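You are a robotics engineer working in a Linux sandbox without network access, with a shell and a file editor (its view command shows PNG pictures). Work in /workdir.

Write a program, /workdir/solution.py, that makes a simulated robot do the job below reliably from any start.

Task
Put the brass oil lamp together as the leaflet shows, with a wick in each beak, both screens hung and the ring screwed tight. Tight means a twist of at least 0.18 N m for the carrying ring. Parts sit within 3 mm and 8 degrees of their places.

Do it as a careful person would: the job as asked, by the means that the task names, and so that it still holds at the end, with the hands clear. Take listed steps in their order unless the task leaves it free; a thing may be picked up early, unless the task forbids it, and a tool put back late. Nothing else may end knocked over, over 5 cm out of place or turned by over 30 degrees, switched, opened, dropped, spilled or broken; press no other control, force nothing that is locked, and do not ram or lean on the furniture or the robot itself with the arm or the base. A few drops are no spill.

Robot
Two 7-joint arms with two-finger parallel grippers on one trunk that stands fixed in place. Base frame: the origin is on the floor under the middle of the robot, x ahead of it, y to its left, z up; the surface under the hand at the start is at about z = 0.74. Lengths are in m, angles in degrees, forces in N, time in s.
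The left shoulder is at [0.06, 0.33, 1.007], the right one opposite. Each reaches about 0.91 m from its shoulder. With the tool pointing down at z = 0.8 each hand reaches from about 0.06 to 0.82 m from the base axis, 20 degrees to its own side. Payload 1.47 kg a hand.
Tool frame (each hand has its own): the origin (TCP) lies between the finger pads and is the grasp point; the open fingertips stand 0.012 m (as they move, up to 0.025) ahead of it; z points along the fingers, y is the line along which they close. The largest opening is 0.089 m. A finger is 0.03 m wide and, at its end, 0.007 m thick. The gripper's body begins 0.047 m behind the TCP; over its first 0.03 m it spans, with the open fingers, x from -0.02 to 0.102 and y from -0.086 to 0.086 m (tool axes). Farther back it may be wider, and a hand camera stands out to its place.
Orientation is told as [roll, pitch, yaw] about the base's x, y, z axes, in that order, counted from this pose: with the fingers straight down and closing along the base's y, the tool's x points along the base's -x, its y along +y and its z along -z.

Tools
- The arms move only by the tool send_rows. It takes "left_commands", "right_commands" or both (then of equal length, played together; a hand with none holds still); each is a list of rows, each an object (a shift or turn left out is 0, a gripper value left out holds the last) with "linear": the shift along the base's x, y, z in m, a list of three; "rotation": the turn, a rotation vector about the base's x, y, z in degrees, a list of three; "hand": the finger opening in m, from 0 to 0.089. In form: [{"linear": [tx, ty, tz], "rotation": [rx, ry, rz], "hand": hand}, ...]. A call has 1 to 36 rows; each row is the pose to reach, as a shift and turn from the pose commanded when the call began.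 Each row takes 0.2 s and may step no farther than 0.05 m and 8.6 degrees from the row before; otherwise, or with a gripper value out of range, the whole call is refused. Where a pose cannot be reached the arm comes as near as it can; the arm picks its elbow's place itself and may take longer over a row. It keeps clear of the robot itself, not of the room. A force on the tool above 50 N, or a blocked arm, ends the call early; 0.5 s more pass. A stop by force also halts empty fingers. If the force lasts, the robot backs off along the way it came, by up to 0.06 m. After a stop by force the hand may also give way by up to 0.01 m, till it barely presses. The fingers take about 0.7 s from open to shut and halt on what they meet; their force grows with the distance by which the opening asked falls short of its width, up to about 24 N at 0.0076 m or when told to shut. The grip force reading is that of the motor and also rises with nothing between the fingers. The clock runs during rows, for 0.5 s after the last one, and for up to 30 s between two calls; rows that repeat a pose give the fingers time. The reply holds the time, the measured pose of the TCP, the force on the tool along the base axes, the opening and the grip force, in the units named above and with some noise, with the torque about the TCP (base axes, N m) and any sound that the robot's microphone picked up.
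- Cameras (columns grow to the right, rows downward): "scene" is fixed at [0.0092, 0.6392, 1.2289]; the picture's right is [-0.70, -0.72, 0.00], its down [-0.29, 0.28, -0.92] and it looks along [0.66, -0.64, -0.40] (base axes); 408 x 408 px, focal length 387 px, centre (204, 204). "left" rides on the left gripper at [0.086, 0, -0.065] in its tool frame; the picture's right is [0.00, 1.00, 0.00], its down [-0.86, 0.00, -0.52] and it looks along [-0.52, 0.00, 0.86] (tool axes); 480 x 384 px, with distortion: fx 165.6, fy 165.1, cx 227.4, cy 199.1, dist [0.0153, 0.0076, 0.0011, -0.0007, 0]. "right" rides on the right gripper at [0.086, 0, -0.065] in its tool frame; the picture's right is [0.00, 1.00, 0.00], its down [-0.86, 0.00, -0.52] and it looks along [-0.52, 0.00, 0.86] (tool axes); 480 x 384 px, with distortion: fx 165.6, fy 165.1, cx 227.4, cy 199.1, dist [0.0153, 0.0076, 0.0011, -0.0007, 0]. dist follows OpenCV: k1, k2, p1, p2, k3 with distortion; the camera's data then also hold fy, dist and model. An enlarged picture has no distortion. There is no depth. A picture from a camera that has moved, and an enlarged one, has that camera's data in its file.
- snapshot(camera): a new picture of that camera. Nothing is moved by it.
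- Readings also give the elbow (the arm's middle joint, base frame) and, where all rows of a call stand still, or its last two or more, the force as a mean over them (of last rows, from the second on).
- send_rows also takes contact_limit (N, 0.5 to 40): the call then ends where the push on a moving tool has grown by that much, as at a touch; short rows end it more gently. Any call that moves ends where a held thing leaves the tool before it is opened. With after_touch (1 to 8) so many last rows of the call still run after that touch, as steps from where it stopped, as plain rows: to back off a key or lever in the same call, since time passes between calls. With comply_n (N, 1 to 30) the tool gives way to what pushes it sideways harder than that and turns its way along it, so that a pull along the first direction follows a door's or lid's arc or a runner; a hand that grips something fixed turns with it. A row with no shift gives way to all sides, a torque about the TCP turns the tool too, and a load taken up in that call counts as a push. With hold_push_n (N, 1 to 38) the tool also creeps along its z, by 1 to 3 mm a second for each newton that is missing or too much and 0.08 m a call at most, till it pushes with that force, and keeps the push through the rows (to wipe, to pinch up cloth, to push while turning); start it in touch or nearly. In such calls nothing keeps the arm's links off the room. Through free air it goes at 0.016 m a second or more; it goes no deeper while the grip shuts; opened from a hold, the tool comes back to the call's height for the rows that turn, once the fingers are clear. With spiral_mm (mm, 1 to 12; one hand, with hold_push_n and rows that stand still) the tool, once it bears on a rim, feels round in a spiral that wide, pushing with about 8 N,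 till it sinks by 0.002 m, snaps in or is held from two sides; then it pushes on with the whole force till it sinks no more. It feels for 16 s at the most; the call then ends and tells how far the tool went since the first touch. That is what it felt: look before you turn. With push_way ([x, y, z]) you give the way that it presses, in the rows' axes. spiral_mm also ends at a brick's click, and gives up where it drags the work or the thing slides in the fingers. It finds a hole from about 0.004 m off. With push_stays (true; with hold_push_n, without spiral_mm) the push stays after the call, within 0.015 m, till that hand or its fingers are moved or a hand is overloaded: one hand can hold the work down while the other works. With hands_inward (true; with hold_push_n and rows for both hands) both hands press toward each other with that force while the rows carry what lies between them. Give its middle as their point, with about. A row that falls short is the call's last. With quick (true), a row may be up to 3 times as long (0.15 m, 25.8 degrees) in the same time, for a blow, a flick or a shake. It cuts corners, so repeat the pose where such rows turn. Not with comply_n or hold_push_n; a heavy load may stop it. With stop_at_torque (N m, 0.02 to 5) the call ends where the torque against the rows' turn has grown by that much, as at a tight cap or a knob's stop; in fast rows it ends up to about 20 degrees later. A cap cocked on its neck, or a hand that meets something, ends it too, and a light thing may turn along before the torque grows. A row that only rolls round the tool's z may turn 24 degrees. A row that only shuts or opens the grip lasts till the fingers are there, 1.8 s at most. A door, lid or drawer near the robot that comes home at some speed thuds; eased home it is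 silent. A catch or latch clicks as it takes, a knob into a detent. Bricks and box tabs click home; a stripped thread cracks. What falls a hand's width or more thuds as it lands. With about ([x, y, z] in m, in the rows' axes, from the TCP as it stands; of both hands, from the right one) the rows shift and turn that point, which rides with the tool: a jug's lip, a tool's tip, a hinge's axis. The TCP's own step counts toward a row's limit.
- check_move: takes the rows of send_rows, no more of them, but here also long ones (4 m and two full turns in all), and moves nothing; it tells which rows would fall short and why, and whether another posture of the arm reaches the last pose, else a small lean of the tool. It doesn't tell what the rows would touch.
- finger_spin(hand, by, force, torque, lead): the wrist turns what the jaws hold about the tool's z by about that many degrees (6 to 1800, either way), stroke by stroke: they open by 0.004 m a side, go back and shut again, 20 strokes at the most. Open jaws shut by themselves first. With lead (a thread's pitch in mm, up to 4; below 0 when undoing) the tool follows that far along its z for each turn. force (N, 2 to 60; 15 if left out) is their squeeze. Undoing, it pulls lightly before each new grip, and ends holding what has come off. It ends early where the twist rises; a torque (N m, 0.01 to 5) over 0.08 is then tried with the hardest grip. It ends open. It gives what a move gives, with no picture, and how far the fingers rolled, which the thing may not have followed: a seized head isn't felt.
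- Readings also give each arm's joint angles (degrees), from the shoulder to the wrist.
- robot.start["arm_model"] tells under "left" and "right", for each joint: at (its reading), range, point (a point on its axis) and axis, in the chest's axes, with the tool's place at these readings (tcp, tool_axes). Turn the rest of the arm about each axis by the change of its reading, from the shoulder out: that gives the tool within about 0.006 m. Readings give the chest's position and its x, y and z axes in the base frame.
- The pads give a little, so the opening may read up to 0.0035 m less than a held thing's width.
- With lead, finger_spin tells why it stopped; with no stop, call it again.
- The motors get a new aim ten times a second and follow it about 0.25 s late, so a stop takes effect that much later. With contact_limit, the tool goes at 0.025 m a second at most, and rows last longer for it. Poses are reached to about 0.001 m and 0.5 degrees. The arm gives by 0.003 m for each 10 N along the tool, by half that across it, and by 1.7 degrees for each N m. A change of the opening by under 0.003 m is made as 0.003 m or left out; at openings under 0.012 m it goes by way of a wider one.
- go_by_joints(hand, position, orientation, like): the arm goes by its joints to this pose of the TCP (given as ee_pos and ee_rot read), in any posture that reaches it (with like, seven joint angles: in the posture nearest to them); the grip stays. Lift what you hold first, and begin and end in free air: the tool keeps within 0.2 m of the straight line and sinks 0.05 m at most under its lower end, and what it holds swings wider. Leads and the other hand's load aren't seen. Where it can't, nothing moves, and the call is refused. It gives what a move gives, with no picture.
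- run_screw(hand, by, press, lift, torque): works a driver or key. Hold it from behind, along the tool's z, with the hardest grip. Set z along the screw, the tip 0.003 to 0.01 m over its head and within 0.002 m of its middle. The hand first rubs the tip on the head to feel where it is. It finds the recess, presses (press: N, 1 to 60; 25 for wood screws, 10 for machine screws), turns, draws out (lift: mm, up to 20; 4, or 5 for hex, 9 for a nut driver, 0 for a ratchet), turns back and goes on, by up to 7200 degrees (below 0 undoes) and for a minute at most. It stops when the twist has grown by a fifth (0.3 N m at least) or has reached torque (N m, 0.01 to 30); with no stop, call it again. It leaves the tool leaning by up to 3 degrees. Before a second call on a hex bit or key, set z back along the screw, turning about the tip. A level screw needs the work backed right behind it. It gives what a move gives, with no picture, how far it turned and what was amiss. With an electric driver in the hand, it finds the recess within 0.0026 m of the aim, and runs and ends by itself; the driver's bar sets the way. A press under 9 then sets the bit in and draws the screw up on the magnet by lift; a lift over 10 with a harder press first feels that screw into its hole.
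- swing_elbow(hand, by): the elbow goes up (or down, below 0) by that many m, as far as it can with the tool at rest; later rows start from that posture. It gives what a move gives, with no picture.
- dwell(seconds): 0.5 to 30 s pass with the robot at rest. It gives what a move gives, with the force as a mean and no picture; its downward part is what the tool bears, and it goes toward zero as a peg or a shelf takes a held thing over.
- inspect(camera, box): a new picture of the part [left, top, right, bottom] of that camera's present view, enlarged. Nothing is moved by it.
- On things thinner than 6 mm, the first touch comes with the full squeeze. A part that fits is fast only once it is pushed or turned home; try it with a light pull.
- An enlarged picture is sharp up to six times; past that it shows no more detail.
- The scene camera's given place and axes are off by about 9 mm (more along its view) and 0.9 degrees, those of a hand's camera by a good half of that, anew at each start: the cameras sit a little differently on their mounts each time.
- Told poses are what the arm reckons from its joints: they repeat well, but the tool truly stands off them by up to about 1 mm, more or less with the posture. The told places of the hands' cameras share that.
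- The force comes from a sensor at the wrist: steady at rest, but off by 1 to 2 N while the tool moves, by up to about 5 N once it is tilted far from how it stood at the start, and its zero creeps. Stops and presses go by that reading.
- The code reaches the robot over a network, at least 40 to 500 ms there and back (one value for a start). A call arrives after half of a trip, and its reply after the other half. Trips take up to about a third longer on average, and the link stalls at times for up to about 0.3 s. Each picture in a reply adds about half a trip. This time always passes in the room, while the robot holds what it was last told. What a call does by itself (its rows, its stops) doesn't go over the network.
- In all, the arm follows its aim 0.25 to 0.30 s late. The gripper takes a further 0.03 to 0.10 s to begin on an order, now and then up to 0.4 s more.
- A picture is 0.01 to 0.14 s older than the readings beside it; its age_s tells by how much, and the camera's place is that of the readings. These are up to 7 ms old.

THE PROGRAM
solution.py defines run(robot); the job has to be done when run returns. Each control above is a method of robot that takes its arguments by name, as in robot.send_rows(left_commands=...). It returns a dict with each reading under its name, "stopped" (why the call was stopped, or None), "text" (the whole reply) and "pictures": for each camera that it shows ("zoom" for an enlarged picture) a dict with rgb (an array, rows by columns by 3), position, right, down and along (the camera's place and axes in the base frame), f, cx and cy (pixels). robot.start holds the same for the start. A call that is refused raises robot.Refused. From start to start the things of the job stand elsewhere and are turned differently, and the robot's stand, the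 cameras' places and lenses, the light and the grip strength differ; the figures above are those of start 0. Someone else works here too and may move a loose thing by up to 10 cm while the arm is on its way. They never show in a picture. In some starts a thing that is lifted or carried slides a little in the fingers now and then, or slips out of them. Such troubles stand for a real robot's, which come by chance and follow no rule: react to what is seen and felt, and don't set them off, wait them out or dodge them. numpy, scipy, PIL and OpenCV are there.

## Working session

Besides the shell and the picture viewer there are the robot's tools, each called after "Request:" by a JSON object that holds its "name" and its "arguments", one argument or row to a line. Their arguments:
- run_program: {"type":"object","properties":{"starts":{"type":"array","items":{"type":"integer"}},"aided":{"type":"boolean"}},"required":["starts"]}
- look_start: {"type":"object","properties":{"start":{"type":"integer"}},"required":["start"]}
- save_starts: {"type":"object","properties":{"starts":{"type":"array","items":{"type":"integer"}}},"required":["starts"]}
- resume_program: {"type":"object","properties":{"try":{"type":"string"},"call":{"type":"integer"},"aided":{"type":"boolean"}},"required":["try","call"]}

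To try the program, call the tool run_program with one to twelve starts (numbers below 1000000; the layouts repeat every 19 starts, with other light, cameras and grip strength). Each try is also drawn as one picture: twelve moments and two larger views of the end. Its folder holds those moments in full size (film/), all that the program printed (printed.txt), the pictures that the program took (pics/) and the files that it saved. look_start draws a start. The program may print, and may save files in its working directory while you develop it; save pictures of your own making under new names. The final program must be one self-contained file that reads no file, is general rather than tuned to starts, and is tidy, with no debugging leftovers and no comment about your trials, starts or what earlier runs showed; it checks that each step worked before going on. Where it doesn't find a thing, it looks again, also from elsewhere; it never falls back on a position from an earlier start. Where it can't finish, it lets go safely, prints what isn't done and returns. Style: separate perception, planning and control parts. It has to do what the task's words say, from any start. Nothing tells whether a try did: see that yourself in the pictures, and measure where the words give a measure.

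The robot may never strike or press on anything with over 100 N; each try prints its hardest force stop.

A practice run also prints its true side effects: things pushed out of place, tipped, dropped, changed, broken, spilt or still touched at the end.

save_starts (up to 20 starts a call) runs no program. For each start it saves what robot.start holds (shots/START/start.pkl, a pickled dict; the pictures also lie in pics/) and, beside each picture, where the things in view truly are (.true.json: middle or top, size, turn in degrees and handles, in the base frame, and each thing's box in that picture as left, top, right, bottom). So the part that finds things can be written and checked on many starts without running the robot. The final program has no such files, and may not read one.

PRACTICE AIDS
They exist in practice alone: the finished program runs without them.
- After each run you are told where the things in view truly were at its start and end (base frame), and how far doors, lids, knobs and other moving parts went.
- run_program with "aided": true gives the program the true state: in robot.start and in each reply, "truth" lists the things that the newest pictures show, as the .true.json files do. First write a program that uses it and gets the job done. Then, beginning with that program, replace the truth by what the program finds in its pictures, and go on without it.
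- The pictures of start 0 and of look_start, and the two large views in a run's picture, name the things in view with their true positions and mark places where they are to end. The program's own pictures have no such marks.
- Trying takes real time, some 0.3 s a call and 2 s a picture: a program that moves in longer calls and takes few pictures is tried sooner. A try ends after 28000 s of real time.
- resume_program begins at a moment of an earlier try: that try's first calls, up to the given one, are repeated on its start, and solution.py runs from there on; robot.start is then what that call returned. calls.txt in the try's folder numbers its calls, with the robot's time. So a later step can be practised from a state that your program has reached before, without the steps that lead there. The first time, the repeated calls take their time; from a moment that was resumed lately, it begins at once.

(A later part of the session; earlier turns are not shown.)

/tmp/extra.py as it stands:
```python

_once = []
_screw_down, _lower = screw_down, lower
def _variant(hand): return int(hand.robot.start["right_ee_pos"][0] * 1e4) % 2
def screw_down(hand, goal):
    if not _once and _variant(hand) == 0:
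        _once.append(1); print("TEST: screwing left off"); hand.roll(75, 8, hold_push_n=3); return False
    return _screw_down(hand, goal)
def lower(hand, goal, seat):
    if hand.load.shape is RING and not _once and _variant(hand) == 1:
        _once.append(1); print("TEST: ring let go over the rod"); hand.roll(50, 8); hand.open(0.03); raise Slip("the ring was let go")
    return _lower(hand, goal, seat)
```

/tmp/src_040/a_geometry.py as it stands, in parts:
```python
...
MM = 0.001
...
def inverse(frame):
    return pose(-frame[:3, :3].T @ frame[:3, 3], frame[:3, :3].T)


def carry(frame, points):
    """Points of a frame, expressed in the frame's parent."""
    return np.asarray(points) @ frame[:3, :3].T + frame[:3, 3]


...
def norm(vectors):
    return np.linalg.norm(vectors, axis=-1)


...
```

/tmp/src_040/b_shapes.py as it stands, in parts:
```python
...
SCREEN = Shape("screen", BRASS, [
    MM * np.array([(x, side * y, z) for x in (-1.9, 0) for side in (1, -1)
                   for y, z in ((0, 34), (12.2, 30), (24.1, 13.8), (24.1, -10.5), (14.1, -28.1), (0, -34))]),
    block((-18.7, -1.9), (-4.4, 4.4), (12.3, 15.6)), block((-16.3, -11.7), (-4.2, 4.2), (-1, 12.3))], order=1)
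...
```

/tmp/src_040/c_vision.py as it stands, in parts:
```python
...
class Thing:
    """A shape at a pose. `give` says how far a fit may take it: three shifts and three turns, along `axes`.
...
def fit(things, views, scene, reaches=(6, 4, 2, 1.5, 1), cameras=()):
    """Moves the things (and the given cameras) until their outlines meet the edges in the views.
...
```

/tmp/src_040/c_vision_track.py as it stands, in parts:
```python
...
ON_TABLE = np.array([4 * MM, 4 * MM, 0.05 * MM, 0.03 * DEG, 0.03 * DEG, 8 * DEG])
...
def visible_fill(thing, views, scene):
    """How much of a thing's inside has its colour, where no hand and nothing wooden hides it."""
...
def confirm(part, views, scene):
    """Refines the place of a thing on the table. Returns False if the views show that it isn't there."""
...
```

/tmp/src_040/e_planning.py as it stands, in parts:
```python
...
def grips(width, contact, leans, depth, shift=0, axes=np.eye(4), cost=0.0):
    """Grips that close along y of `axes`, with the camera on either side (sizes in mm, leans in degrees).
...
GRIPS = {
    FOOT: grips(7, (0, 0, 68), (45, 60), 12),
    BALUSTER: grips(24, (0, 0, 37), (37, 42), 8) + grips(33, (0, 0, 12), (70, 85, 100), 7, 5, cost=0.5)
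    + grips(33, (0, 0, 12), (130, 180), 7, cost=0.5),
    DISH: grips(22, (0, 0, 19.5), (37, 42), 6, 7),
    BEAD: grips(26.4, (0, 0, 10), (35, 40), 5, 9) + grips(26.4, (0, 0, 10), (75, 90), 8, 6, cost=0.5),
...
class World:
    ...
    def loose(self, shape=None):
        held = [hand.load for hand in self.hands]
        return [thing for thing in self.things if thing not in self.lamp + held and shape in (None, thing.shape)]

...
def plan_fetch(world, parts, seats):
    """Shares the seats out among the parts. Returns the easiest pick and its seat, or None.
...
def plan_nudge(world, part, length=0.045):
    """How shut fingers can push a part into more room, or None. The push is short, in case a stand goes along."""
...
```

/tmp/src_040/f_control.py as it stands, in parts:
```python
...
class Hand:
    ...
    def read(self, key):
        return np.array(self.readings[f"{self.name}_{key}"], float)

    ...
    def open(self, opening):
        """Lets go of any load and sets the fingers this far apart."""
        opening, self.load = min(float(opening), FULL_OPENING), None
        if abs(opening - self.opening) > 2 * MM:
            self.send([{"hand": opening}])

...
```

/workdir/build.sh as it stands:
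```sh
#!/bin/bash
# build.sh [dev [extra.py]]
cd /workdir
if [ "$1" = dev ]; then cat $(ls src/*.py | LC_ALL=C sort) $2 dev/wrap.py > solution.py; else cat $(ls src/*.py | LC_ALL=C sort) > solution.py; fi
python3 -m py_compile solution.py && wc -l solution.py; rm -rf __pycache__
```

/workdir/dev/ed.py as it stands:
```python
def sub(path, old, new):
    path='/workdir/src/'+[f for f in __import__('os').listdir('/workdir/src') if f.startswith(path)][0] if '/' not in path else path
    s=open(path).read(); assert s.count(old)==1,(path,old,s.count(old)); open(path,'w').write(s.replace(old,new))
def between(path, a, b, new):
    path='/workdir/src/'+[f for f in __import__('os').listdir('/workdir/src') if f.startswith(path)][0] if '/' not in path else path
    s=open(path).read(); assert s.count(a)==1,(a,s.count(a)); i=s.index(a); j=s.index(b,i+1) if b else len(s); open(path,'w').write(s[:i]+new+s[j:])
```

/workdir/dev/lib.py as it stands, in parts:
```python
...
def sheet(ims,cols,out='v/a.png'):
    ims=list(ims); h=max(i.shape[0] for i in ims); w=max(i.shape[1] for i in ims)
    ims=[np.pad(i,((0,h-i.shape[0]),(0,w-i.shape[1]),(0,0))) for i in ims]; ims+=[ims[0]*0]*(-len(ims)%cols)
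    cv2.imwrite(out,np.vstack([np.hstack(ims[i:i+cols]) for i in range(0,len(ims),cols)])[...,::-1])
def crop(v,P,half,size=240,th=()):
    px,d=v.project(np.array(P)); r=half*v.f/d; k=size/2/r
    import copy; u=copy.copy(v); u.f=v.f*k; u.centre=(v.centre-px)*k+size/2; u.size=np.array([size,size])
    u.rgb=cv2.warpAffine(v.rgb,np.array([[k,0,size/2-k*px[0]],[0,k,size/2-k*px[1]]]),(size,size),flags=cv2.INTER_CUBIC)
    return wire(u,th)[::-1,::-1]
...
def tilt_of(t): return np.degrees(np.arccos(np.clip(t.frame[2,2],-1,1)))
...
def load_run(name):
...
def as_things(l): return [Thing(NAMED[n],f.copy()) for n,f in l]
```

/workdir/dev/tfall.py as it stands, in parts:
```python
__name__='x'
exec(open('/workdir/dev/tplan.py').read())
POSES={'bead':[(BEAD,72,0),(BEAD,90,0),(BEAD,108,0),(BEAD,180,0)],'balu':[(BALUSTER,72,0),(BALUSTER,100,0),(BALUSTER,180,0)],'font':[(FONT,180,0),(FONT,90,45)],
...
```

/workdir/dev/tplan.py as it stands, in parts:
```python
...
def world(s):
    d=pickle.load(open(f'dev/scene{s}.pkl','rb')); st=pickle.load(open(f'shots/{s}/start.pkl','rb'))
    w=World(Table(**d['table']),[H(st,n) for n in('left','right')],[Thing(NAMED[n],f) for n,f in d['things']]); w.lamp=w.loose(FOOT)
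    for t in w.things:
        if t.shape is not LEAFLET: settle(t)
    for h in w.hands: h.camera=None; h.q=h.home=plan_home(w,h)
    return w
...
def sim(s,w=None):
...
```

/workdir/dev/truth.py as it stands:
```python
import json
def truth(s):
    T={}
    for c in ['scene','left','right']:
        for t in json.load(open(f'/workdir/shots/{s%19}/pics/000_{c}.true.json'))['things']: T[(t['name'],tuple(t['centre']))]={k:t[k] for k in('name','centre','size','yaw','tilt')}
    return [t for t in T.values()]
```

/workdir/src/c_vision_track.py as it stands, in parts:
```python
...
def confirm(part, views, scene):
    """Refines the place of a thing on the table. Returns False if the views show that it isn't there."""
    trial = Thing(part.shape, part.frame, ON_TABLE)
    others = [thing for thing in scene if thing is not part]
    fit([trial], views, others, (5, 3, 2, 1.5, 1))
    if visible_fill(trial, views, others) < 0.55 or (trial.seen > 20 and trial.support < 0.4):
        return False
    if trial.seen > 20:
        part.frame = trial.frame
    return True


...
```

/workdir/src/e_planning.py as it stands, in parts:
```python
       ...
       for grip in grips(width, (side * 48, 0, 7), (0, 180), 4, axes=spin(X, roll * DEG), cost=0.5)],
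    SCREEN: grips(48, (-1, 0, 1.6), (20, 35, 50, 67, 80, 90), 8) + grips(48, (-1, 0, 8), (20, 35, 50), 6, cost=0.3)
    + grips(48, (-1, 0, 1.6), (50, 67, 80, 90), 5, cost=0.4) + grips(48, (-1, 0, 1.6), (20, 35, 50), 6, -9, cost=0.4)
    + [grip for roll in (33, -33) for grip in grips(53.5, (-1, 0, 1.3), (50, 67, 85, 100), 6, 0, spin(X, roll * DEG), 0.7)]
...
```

View /workdir/v/a.png

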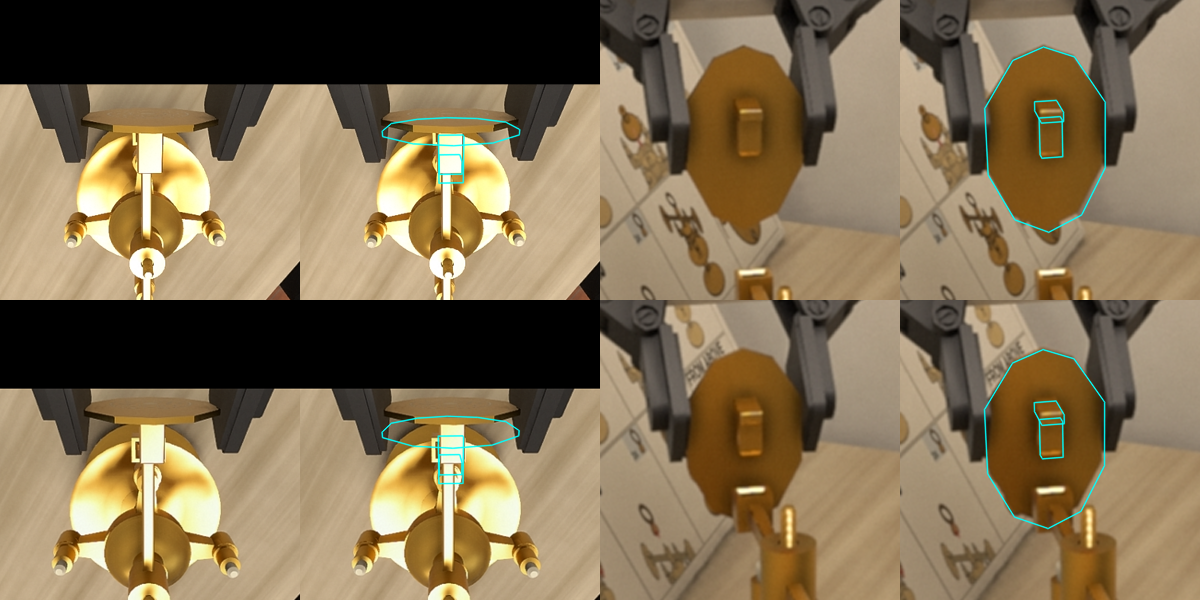

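```bash
cd /workdir && python3 - <<'E'
import re,glob,numpy as np
rows=[]
for f in sorted(glob.glob('runs/03[4-9]_*/log.txt')+glob.glob('runs/04*/log.txt')):
    L=open(f).read().split('\n')
    for i,l in enumerate(L):
        m=re.match(r'LOCATE#(\d+) (\w+) d\[([^\]]*)\] r\[([^\]]*)\] s([\d.]+)/(\d+)',l)
        if m:
            j=next(k for k in range(i,len(L)) if L[k].startswith(('LAMP#','MISHAP','END')))
            rows.append((float(m[5]),int(m[6]),m[2],np.array(m[3].split(),float),f[5:-8],m[1],L[i-1].startswith('SLID'),sum('spiral' in x for x in L[i:j])))
print(len(rows),np.histogram([r[0] for r in rows],[0,.3,.4,.5,.6,.7,.8,1.01])[0])
for r in rows:
    if r[0]<.6: print(r)
for lo,hi in((.6,.7),(.7,.8),(.8,1.1)):
    n=[np.linalg.norm(r[3]) for r in rows if lo<=r[0]<hi and not r[6]]; print(lo,np.percentile(n,[50,90,99,100]).round(1))
E
```

```text
1425 [  30    7   10   74  138  142 1024]
(0.54, 121, 'baluster', array([-1. , -0.3,  0.6]), '034_start70', '11', False, 0)
(0.0, 0, 'holder', array([0., 0., 0.]), '034_start76', '42', False, 0)
(0.49, 14, 'holder', array([-0.4,  0.2, -0.1]), '034_start76', '56', False, 0)
(0.0, 0, 'holder', array([0., 0., 0.]), '034_start80', '39', False, 0)
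(0.43, 22, 'holder', array([-0.2,  0.5, -0.5]), '034_start82', '33', False, 0)
(0.2, 5, 'holder', array([-0. ,  0. ,  0.1]), '034_start82', '44', False, 0)
(0.54, 136, 'baluster', array([-0.3,  1.2,  1.9]), '034_start86', '8', False, 2)
(0.59, 121, 'baluster', array([-1.4,  0.5,  0.7]), '034_start87', '5', False, 1)
(0.58, 124, 'baluster', array([-0.3,  0.1,  0.4]), '034_start87', '6', False, 1)
(0.52, 21, 'holder', array([ 0.5,  0.3, -1.8]), '034_start87', '30', False, 0)
(0.0, 0, 'holder', array([0., 0., 0.]), '034_start87', '41', False, 0)
(0.57, 151, 'screen', array([-0.4, -0.2,  0.4]), '034_start87', '61', False, 0)
(0.59, 143, 'baluster', array([-0.8, -0.2,  1. ]), '034_start88', '5', False, 1)
(0.55, 11, 'holder', array([ 0.4,  0.1, -1.4]), '034_start88', '30', False, 0)
(0.51, 109, 'baluster', array([-1. , -0.3,  0.6]), '034_start90', '5', False, 1)
(0.52, 106, 'baluster', array([-0.3, -0.3,  0.7]), '034_start90', '6', False, 1)
(0.0, 0, 'holder', array([0., 0., 0.]), '034_start90', '36', False, 0)
(0.0, 0, 'holder', array([0., 0., 0.]), '034_start91', '43', False, 0)
(0.51, 102, 'screen', array([-1.5,  0.2,  0.2]), '034_start91', '67', False, 0)
(0.55, 85, 'screen', array([-0.1, -0.1,  1. ]), '034_start91', '68', False, 0)
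(0.58, 124, 'baluster', array([-0.1, -0.3,  1.6]), '034_start93', '8', False, 0)
(0.59, 131, 'baluster', array([-0.8,  0.1,  0.7]), '034_start93', '9', False, 0)
(0.56, 135, 'baluster', array([-1.2,  0.4,  0.8]), '035_start113', '8', False, 1)
(0.5, 67, 'screen', array([-0.8, -0. , -0.6]), '035_start113', '58', False, 0)
(0.56, 64, 'screen', array([-1.2,  0.1,  1.5]), '035_start113', '59', False, 0)
(0.56, 77, 'screen', array([-1. ,  0.4,  1.8]), '035_start132', '73', False, 0)
(0.57, 68, 'screen', array([-0.5, -0.1, -0.1]), '035_start132', '74', False, 0)
(0.54, 124, 'screen', array([-0.1,  0.4,  0.9]), '035_start151', '76', False, 0)
(0.58, 106, 'screen', array([0.1, 0.2, 0.2]), '035_start151', '77', False, 0)
(0.51, 72, 'screen', array([-1.1, -0.3,  0.7]), '035_start151', '91', False, 0)
(0.54, 63, 'screen', array([ 0. , -0.3, -0. ]), '035_start151', '92', False, 0)
(0.1, 49, 'screen', array([2.6, 0. , 2.6]), '036_start100', '93', False, 2)
(0.38, 42, 'screen', array([ 2., -0.,  2.]), '036_start100', '94', False, 2)
(0.58, 134, 'baluster', array([-1.2, -0. ,  1.2]), '036_start101', '9', False, 0)
(0.0, 0, 'holder', array([0., 0., 0.]), '036_start101', '229', False, 0)
(0.52, 141, 'baluster', array([0.3, 0.7, 0.6]), '036_start102', '5', False, 0)
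(0.56, 141, 'baluster', array([-0.5, -0. ,  0.9]), '036_start102', '6', False, 0)
(0.58, 12, 'holder', array([-0.1,  0. , -0.4]), '036_start102', '25', False, 0)
(0.5, 4, 'holder', array([0., 0., 0.]), '036_start102', '44', False, 0)
(0.0, 0, 'holder', array([0., 0., 0.]), '036_start102', '54', False, 0)
(0.54, 85, 'baluster', array([ 0. , -0.1,  0.4]), '036_start103', '5', False, 1)
(0.5, 89, 'baluster', array([-0.3, -0. ,  0.5]), '036_start103', '6', False, 1)
(0.57, 121, 'baluster', array([-0.4,  0.4, -0.5]), '036_start106', '5', False, 0)
(0.56, 124, 'baluster', array([ 0.1, -0.1, -0.3]), '036_start106', '6', False, 0)
(0.0, 0, 'holder', array([0., 0., 0.]), '036_start106', '73', False, 0)
(0.51, 128, 'baluster', array([-0.1, -0.9,  0.5]), '036_start95', '8', False, 0)
(0.57, 125, 'baluster', array([-0.5, -0.7,  0.2]), '036_start95', '9', False, 0)
(0.54, 67, 'screen', array([-0.2,  0.3,  1.1]), '036_start95', '119', False, 0)
(0.54, 110, 'screen', array([-0.5,  0.1,  0.1]), '036_start96', '101', False, 0)
(0.0, 0, 'holder', array([0., 0., 0.]), '036_start98', '36', False, 0)
(0.57, 124, 'baluster', array([-0.8, -0.2,  1.7]), '036_start99', '52', False, 0)
(0.59, 128, 'baluster', array([0. , 0.3, 0.3]), '036_start99', '53', False, 0)
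(0.59, 15, 'holder', array([ 0.1,  0.4, -0.6]), '036_start99', '93', False, 0)
(0.57, 126, 'baluster', array([-1.3, -0.3,  0.3]), '039_start200', '8', False, 0)
(0.55, 20, 'holder', array([ 0.4, -0.1, -0.5]), '039_start200', '48', False, 1)
(0.24, 58, 'screen', array([0.8, 0.3, 3.5]), '039_start200', '82', False, 0)
(0.48, 60, 'screen', array([-0.9, -0.3, -3.7]), '039_start200', '83', False, 0)
(0.0, 0, 'holder', array([0., 0., 0.]), '039_start201', '86', False, 0)
(0.59, 88, 'screen', array([-0.6,  0.4,  1.7]), '039_start201', '109', False, 0)
(0.55, 99, 'baluster', array([ 1.1, -0.2,  1.8]), '039_start202', '5', False, 1)
(0.53, 89, 'baluster', array([-1.3, -0.5,  0.4]), '039_start202', '6', False, 1)
(0.59, 152, 'arm', array([-2.1,  1.2,  3.5]), '039_start202', '50', False, 1)
(0.39, 118, 'screen', array([-0.8,  0.3,  6.3]), '039_start202', '55', False, 1)
(0.41, 104, 'screen', array([0.1, 0.4, 0.5]), '039_start202', '56', False, 1)
(0.54, 99, 'baluster', array([-1.1, -1.4,  0.5]), '039_start204', '5', False, 2)
(0.49, 91, 'baluster', array([0.5, 0.3, 1. ]), '039_start204', '6', False, 2)
(0.0, 0, 'holder', array([0., 0., 0.]), '039_start204', '26', False, 0)
(0.56, 130, 'baluster', array([-0.2, -0.4,  0.7]), '039_start205', '23', False, 0)
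(0.27, 15, 'holder', array([0. , 0.9, 0.3]), '039_start205', '42', False, 1)
(0.17, 6, 'holder', array([-0.4, -0.1, -0.8]), '039_start205', '43', False, 1)
(0.0, 0, 'holder', array([0., 0., 0.]), '039_start205', '48', False, 0)
(0.58, 120, 'baluster', array([-0.5,  0.6,  0.4]), '039_start206', '8', False, 1)
(0.59, 121, 'baluster', array([-0.3, -0.1,  0.4]), '039_start206', '9', False, 1)
(0.54, 6, 'holder', array([ 0., -0.,  0.]), '039_start206', '44', False, 0)
(0.54, 89, 'baluster', array([-0. ,  0.4,  1. ]), '039_start208', '8', False, 1)
(0.24, 17, 'holder', array([-1. ,  0. , -0.5]), '039_start208', '29', False, 0)
(0.5, 113, 'screen', array([0.3, 0.3, 0.4]), '039_start208', '70', False, 1)
(0.48, 97, 'screen', array([0.2, 0.2, 0.8]), '039_start208', '71', False, 1)
(0.55, 124, 'baluster', array([-1.2,  0.9,  1.3]), '039_start209', '28', False, 1)
(0.0, 0, 'holder', array([0., 0., 0.]), '039_start209', '59', False, 0)
(0.58, 144, 'baluster', array([-0. , -0.4,  1.2]), '039_start211', '8', False, 1)
(0.59, 149, 'baluster', array([-0.7, -0.1,  0.5]), '039_start211', '9', False, 1)
(0.57, 135, 'baluster', array([0.5, 0.7, 1.7]), '040_start207', '25', False, 0)
(0.58, 146, 'baluster', array([-0.4,  1. ,  2. ]), '040_start208', '8', False, 0)
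(0.22, 9, 'holder', array([-0.4, -0. , -0.3]), '040_start208', '39', False, 0)
(0.35, 56, 'screen', array([0.2, 0.6, 0.5]), '040_start208', '68', False, 1)
(0.38, 48, 'screen', array([-0.3,  0.3, -0. ]), '040_start208', '69', False, 1)
(0.57, 168, 'screen', array([-0.9, -0.4,  2.6]), '040_start208', '79', False, 0)
(0.56, 126, 'baluster', array([-0.7,  0.3,  1.7]), '040_start209', '11', False, 0)
(0.0, 0, 'holder', array([0., 0., 0.]), '040_start209', '42', False, 0)
(0.52, 25, 'holder', array([ 0.3, -0.5,  1.5]), '040_start226', '43', False, 0)
(0.59, 126, 'baluster', array([ 0.8,  0.8, -0.3]), '041_start212', '5', False, 0)
(0.0, 0, 'holder', array([0., 0., 0.]), '041_start212', '57', False, 0)
(0.58, 130, 'baluster', array([ 0. , -0.4,  2.2]), '041_start213', '8', False, 2)
(0.34, 253, 'dish', array([ 5.3, -2.4,  1.3]), '041_start213', '13', False, 1)
(0.37, 236, 'dish', array([-0.8, -0.3,  0.5]), '041_start213', '14', False, 1)
(0.0, 0, 'holder', array([0., 0., 0.]), '041_start213', '39', False, 0)
(0.58, 146, 'baluster', array([-1.3,  0.1,  1.9]), '041_start214', '5', False, 1)
(0.25, 57, 'screen', array([1.7, 0.2, 1.6]), '041_start214', '55', False, 1)
(0.3, 54, 'screen', array([0.2, 0. , 0.2]), '041_start214', '56', False, 1)
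(0.0, 0, 'holder', array([0., 0., 0.]), '041_start215', '44', False, 0)
(0.56, 169, 'screen', array([-1.3, -0.2,  1.5]), '041_start215', '63', False, 0)
(0.55, 157, 'screen', array([-0.1,  0.9, -0.4]), '041_start215', '64', False, 0)
(0.0, 0, 'holder', array([0., 0., 0.]), '041_start216', '58', False, 0)
(0.0, 0, 'holder', array([0., 0., 0.]), '041_start216', '59', False, 0)
(0.49, 121, 'screen', array([-1.4,  0.3, -0.4]), '041_start216', '73', False, 0)
(0.57, 99, 'screen', array([0.1, 0.4, 0.1]), '041_start216', '74', False, 0)
(0.57, 88, 'baluster', array([-0.5, -0.6,  0.7]), '041_start217', '5', False, 0)
(0.0, 0, 'holder', array([0., 0., 0.]), '041_start217', '36', False, 0)
(0.5, 114, 'screen', array([-0.7,  0.5,  2.5]), '041_start218', '70', False, 0)
(0.56, 100, 'screen', array([-1.3, -0.7,  1.7]), '041_start218', '71', False, 0)
(0.57, 136, 'baluster', array([-0. ,  0.9,  1.6]), '041_start219', '8', False, 0)
(0.59, 137, 'baluster', array([-0.6,  0.3,  2.5]), '041_start220', '5', False, 2)
(0.0, 0, 'holder', array([0., 0., 0.]), '041_start220', '57', False, 0)
(0.51, 80, 'baluster', array([-0.3, -0. ,  0.9]), '041_start221', '5', False, 0)
(0.53, 91, 'baluster', array([0.4, 0.6, 0.5]), '041_start221', '6', False, 0)
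(0.4, 109, 'screen', array([1.3, 0.3, 2.8]), '041_start221', '75', False, 1)
(0.4, 96, 'screen', array([0.2, 0.7, 5.3]), '041_start221', '76', False, 1)
(0.42, 129, 'screen', array([-0.5,  0.3,  0.6]), '041_start221', '77', False, 0)
(0.51, 106, 'screen', array([ 0.1,  0.2, -0.6]), '041_start221', '78', False, 0)
(0.0, 0, 'holder', array([0., 0., 0.]), '041_start223', '31', False, 0)
0.6 [1.1 2.1 3.6 5.1]
0.7 [0.9 1.8 2.8 3.7]
0.8 [0.7 1.7 2.8 5.1]
```

```bash
cd /workdir && export OMP_NUM_THREADS=1 OPENBLAS_NUM_THREADS=1 && cat > /tmp/tl.py <<'E'
exec(open('/workdir/dev/lib.py').read())
ims=[]
for run,k in (('036_start100',93),('039_start200',82),('039_start202',55),('040_start208',68),('041_start213',13),('041_start214',55)):
    d,view,cams=load_run(run); e=d['log'][k]; sc=as_things(e['after']); p=sc[-1]
    prior=min((t for t in as_things(d['views'][e['views'][0]]['things']) if t.shape is p.shape),key=lambda t:norm(t.middle-p.middle))
    for n,fr in zip(e['views'],e['corr']):
        v=view(n); v.told=fr; v.camera.correction=np.eye(4); r=p.shape.radius+.008
        ims+=[crop(v,p.middle,r,190,x) for x in ([],[prior],[p])]
sheet(ims,6)
E
python3 /tmp/tl.py
```

```text
(no output)
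```

View /workdir/v/a.png

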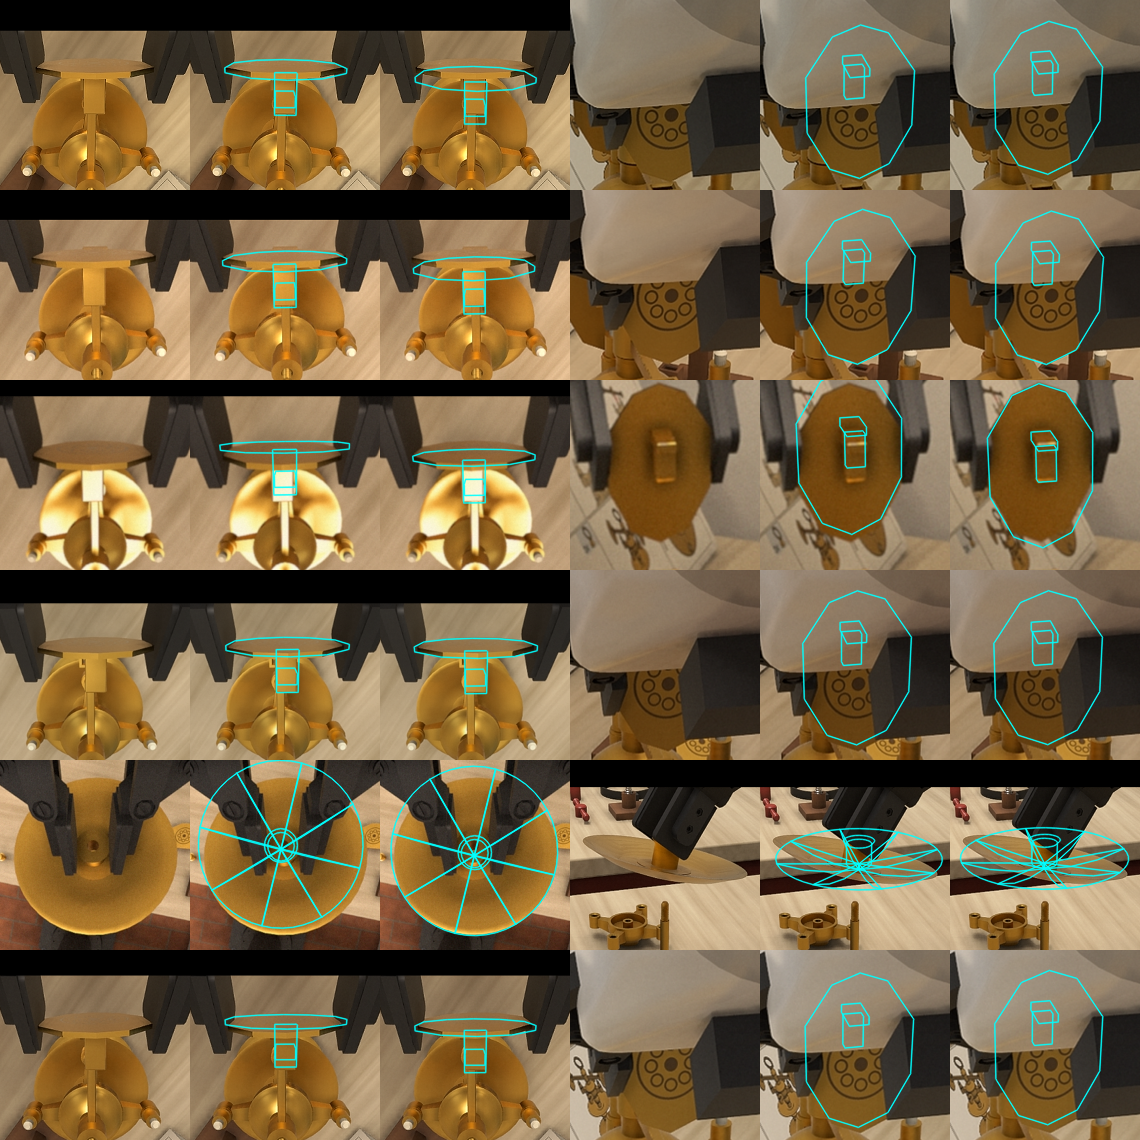

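```bash
cd /workdir && export OMP_NUM_THREADS=1 OPENBLAS_NUM_THREADS=1 && cat > /tmp/tl.py <<'E'
exec(open('/workdir/dev/lib.py').read())
from collections import defaultdict
S=defaultdict(list)
for f in sorted(glob.glob('runs/03[4-9]_*/log.txt')+glob.glob('runs/04*/log.txt')):
    L=open(f).read().split('\n')
    try: d=pickle.load(open(f[:-3]+'pkl','rb'))
    except Exception: continue
    last=-99
    for i,l in enumerate(L):
        if l.startswith('PUT_ON'): first=True
        m=re.match(r'LOCATE#(\d+) screen d\[([^\]]*)\] r\[([^\]]*)\] s([\d.]+)/(\d+)',l)
        if m and first:
            first=False; j=next(k for k in range(i,len(L)) if L[k].startswith(('LAMP#','MISHAP','END')))
            e=d['log'][int(m[1])]; eye=carry(inverse(e['held']),e['corr'][0][:3,3]); ang=np.degrees(np.arctan2(eye[0],np.hypot(eye[1],eye[2])))
            S[int(round(ang/8)*8)].append((float(m[4]),int(m[5]),norm(np.array(m[2].split(),float)),sum('spiral' in x for x in L[i:j])>0))
for a in sorted(S): x=np.array(S[a]); print(a,len(x),'sup',x[:,0].mean().round(2),x[:,0].min(),'seen',x[:,1].mean().round(),'shift',x[:,2].mean().round(1),'spirals',int(x[:,3].sum()))
for i,g in enumerate(GRIPS[SCREEN][:30]):
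    eye=carry(g.tool,(.086,0,-.065)); print(i,round(np.degrees(np.arctan2(eye[0],np.hypot(eye[1],eye[2])))),g.cost,end=' | ')
E
python3 /tmp/tl.py
```

```text
-32 2 sup 0.84 0.8 seen 104.0 shift 1.9 spirals 0
-24 16 sup 0.8 0.69 seen 112.0 shift 1.8 spirals 0
0 37 sup 0.73 0.25 seen 110.0 shift 2.1 spirals 9
8 15 sup 0.54 0.1 seen 118.0 shift 1.8 spirals 4
16 10 sup 0.7 0.56 seen 141.0 shift 2.1 spirals 0
24 1 sup 0.84 0.84 seen 174.0 shift 1.9 spirals 0
40 5 sup 0.83 0.68 seen 104.0 shift 2.9 spirals 4
48 1 sup 0.86 0.86 seen 113.0 shift 0.4 spirals 0
56 1 sup 0.81 0.81 seen 116.0 shift 1.2 spirals 1
64 5 sup 0.88 0.8 seen 118.0 shift 2.0 spirals 1
72 6 sup 0.88 0.83 seen 121.0 shift 2.6 spirals 0
80 5 sup 0.91 0.79 seen 91.0 shift 1.5 spirals 2
88 2 sup 0.88 0.85 seen 122.0 shift 1.3 spirals 0
0 -27 0.0 | 1 66 0.0 | 2 -12 0.0 | 3 81 0.0 | 4 2 0.0 | 5 84 0.0 | 6 19 0.0 | 7 66 0.0 | 8 32 0.0 | 9 53 0.0 | 10 42 0.0 | 11 43 0.0 | 12 -25 0.3 | 13 63 0.3 | 14 -11 0.3 | 15 78 0.3 | 16 3 0.3 | 17 87 0.3 | 18 3 0.4 | 19 85 0.4 | 20 20 0.4 | 21 67 0.4 | 22 33 0.4 | 23 54 0.4 | 24 43 0.4 | 25 44 0.4 | 26 -23 0.4 | 27 68 0.4 | 28 -9 0.4 | 29 84 0.4 | 
```

```bash
cd /workdir && export OMP_NUM_THREADS=1 OPENBLAS_NUM_THREADS=1 && cat > /tmp/e.py <<'E'
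exec(open('/workdir/dev/ed.py').read())
sub('c_vision_track','''    if visible_fill(trial, views, others) < 0.55 or (trial.seen > 20 and trial.support < 0.4):
        return False
''','''    support = trial.support if trial.seen > 20 else 0.4
    if support < 0.4 or support + visible_fill(trial, views, others) < 0.95:
        return False
''')
sub('e_','''    SCREEN: grips(48, (-1, 0, 1.6), (20, 35, 50, 67, 80, 90), 8) + grips(48, (-1, 0, 8), (20, 35, 50), 6, cost=0.3)
''','''    SCREEN: grips(48, (-1, 0, 1.6), (20, 30, 67, 80, 90), 8) + grips(48, (-1, 0, 8), (20, 30), 6, cost=0.3)
    + grips(48, (-1, 0, 1.6), (50,), 8, cost=0.35) + grips(48, (-1, 0, 8), (50,), 6, cost=0.5)  # a camera sees these edge on
''')
E
python3 /tmp/e.py; cat > /tmp/tc.py <<'E'
exec(open('/workdir/dev/lib.py').read())
for f in sorted(glob.glob('runs/03[4-9]_*/log.txt')+glob.glob('runs/04*/log.txt')):
    if not re.search('CONFIRM.*False',open(f).read()): continue
    d,view,cams=load_run(f[5:-8]); out=[]
    for e in d['log']:
        if e['kind']=='confirm' and not e['ok'] and e['part'] is not None and len(e['views'])<=8:
            sc=as_things(e['scene']); p=sc[e['part']]; V=[view(n) for n in e['views']]; others=[t for t in sc if t is not p]
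            trial=Thing(p.shape,p.frame,ON_TABLE); fit([trial],V,others,(5,3,2,1.5,1)); fill=visible_fill(trial,V,others)
            if fill+trial.support>.6: out.append(f'{p.shape.name.split()[-1]} n{len(V)} f{fill:.2f} s{trial.support:.2f}/{trial.seen} {confirm(p,V,sc)}')
    if out: print(f[5:-8],out,flush=True)
E
python3 /tmp/tc.py
```

```text
034_start91 ['dish n1 f0.82 s0.01/142 False']
036_start104 ['cover n8 f0.82 s0.03/319 False']
041_start217 ['screen n1 f0.53 s0.91/163 True']
041_start221 ['holder n1 f0.52 s1.00/59 True', 'holder n1 f0.51 s1.00/61 True']
041_start222 ['screen n1 f0.53 s0.60/128 True', 'screen n1 f0.54 s0.60/129 True']
```

```bash
cd /workdir && export OMP_NUM_THREADS=1 OPENBLAS_NUM_THREADS=1 && (python3 dev/tplan.py 0 1 2 3 4 5 6 7 8 9 > /tmp/p1.txt 2>&1 & python3 dev/tplan.py 10 11 12 13 14 15 16 17 18 > /tmp/p2.txt 2>&1; wait); cat /tmp/p1.txt /tmp/p2.txt | sed -E 's/ site.*arm:[^ ]*//' | cut -c1-150; grep -c "NONE\|NOPLACE" /tmp/p1.txt /tmp/p2.txt; ./build.sh dev
```

```text
0 scr:r4/0.0/0.2 scr:r12/0.5/0.4 rin:r2/0.1>0/0.7/0.0 t=19
1 scr:r4/0.0/0.2 scr:r11/0.5/0.4 rin:r3/0.0>0/0.6/0.0 t=28
2 scr:r4/0.1/0.2 scr:r5/0.5/1.1 rin:r3/0.6>0/0.8/0.0 t=30
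3 scr:r8/0.9/0.2 scr:r14/0.5/0.5 rin:r3/0.0>0/0.8/0.0 t=32
4 scr:r4/0.0/0.2 scr:r70/1.1>10/0.8/0.3 rin:r3/0.0>0/0.7/0.0 t=42
5 scr:r4/0.2/0.2 scr:r11/0.7/0.4 rin:l5/0.4>0/0.8/0.0 t=39
6 scr:r4/0.1/0.2 scr:r56/1.6/1.4 rin:r3/1.0>0/0.7/0.0 t=35
7 scr:r4/0.1/0.2 scr:r5/0.1/1.3 rin:r3/0.0>1/0.9/0.0 t=25
8 scr:r10/0.5/0.4 scr:l10/0.5/0.4 rin:r2/0.0>0/0.7/0.0 t=16
9 scr:r4/0.0/0.2 scr:r64/1.1>48/0.9/1.4 rin:r2/0.0>0/0.7/0.0 t=29
10 scr:r5/0.3/0.2 scr!CLEAR(screen):r20/1.3/0.4 scr:l11/0.6/0.5 rin:r2/0.0>0/0.9/0.0 t=50
11 scr:l64/0.6>25/1.0/0.6 scr!CLEAR(screen):r20/1.4/0.4 scr:r12/0.4/0.4 rin:r3/0.0>0/0.6/0.0 t=44
12 scr:r4/0.7/0.2 scr:r65/0.5>48/0.9/1.4 rin:r2/0.0>0/0.9/0.0 t=44
13 scr:r4/0.1/0.3 scr:r77/1.2>0/1.0/1.3 rin:r2/0.0>0/0.7/0.0 t=44
14 scr:r21/1.4/0.6 scr:r64/0.4>48/1.1/1.4 rin:r2/0.0>0/0.7/0.0 t=41
15 scr:r4/0.0/0.2 scr:r75/1.5>10/0.8/0.3 rin:r3/0.0>0/0.7/0.0 t=38
16 scr:r5/0.7/0.2 scr:r68/0.9>26/0.6/0.5 rin:r3/0.0>0/0.6/0.0 t=37
17 scr:r4/0.1/0.2 scr:r76/1.1>0/1.3/0.0 rin:r2/0.0>0/0.7/0.0 t=32
18 scr:r4/0.2/0.2 scr!CLEAR(None):NONE rin:r2/0.0>0/0.7/0.0 t=29
/tmp/p1.txt:0
/tmp/p2.txt:1
2705 solution.py
```

```bash
cd /workdir && export OMP_NUM_THREADS=1 OPENBLAS_NUM_THREADS=1 && grep -A14 "^MOUNT_NEXT screen$" runs/040_start208/log.txt runs/039_start208/log.txt -h | grep "^[MPRN]" | cut -c1-120; cat > /tmp/t18.py <<'E'
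__name__='x'
exec(open('/workdir/dev/tplan.py').read())
w=world(18); print([(t.middle*1000,round(tilt_of(t))) for t in w.loose(SCREEN)])
_pc=plan_clearing
def plan_clearing(w,parts,seats):
    p=_pc(w,parts,seats)
    if not p:
        for k,extra in (('daring',[]),('35',grips(48, (-1, 0, 1.6), (35,), 8)+grips(48, (-1, 0, 8), (35,), 6))):
            GRIPS[SCREEN]+=extra
            r=plan_fetch(replace(w,daring=1.3*MM*(k=='daring')),parts,seats) or (extra and _pc(w,parts,seats)); print(k,r and (GRIPS[SCREEN].index(r[0].grip),len(GRIPS[SCREEN]),r[0].cost))
        print('nudge',plan_nudge(w,parts[0]) is not None, parts[0].middle)
    return p
sim(18,w)
E
python3 /tmp/t18.py | cut -c1-300
```

```text
MOUNT_NEXT screen
PICK <right grip [4] cost 0.2 at [ 599.9 -585.   769.4] z[ 0.3 -0.  -1. ]> 
PUT_ON <right grip [] cost 0.2 at [436.   79.8 923.1] z[ 0.4 -0.6 -0.6]> 
MOUNT_NEXT screen
REST#71 screen n4 [ 578.6 -313.2  746. ] t70 m0.83 []
PLAN_CLEARING 
NUDGE <right grip [] cost 1.6 at [ 577.  -313.3  872.8] z[-0. -0. -1.]> 
MOUNT_NEXT screen
PICK <right grip [48] cost 1.2 at [ 537.7 -303.2  769.3] z[ 0.1 -0.  -1. ]> 
PUT_ON <right grip [] cost 1.5 at [546.3 -84.4 914.2] z[-0.1  1.  -0.2]> 
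MOUNT_NEXT screen
PICK <right grip [4] cost 0.9 at [ 600.6 -585.5  769.3] z[ 0.3 -0.  -1. ]> 
PUT_ON <right grip [] cost 0.2 at [549.4 -80.7 923.1] z[-0.4  0.6 -0.6]> 
MOUNT_NEXT screen
PICK <right grip [78] cost 0.9 at [ 590.5 -573.   801. ] z[ 0.3 -0.  -1. ]> 
MISHAP in pick the screen is not where it was
MISHAP in mount_next the screen is not where it was
MOUNT_NEXT screen
REST#79 screen n4 [ 578.6 -313.   745.6] t70 m0.63 []
PLAN_CLEARING 
NUDGE <right grip [] cost 1.6 at [ 576.8 -313.1  872.9] z[-0. -0. -1.]> 
MOUNT_NEXT screen
PICK <left grip [50] cost 1.6 at [ 533.8 -301.   769. ] z[ 0.3 -0.2 -0.9]> 
PUT_ON <left grip [] cost 1.8 at [438.5  83.1 913. ] z[ 0.4 -0.9 -0.1]> 
[(array([ 580.12, -313.43,  748.46]), 69), (array([ 604.2 , -587.84,  746.78]), 67)]
daring []
35 None
nudge True [ 0.58 -0.31  0.75]
18 site [0.49 0.  ] aside ['drip dish'] r0/0.2/0.1 shift ('l', 0.8) | bal:r1/0.0/0.1 dis:r0/0.2/0.1 bea:l0/0.1/0.1 fon:l0/0.0/0.7 hol:r0/0.0/0.0 hol:r0/0.0/0.0 hol:l0/0.0/0.0 hol:l0/0.0/0.0 cov:l2/0.3/0.4 arm:r0/0.1/0.0 scr:r4/0.2/0.2 scr!CLEAR(None):NONE rin:r2/0.0>0/0.7/0.0 t=35
```

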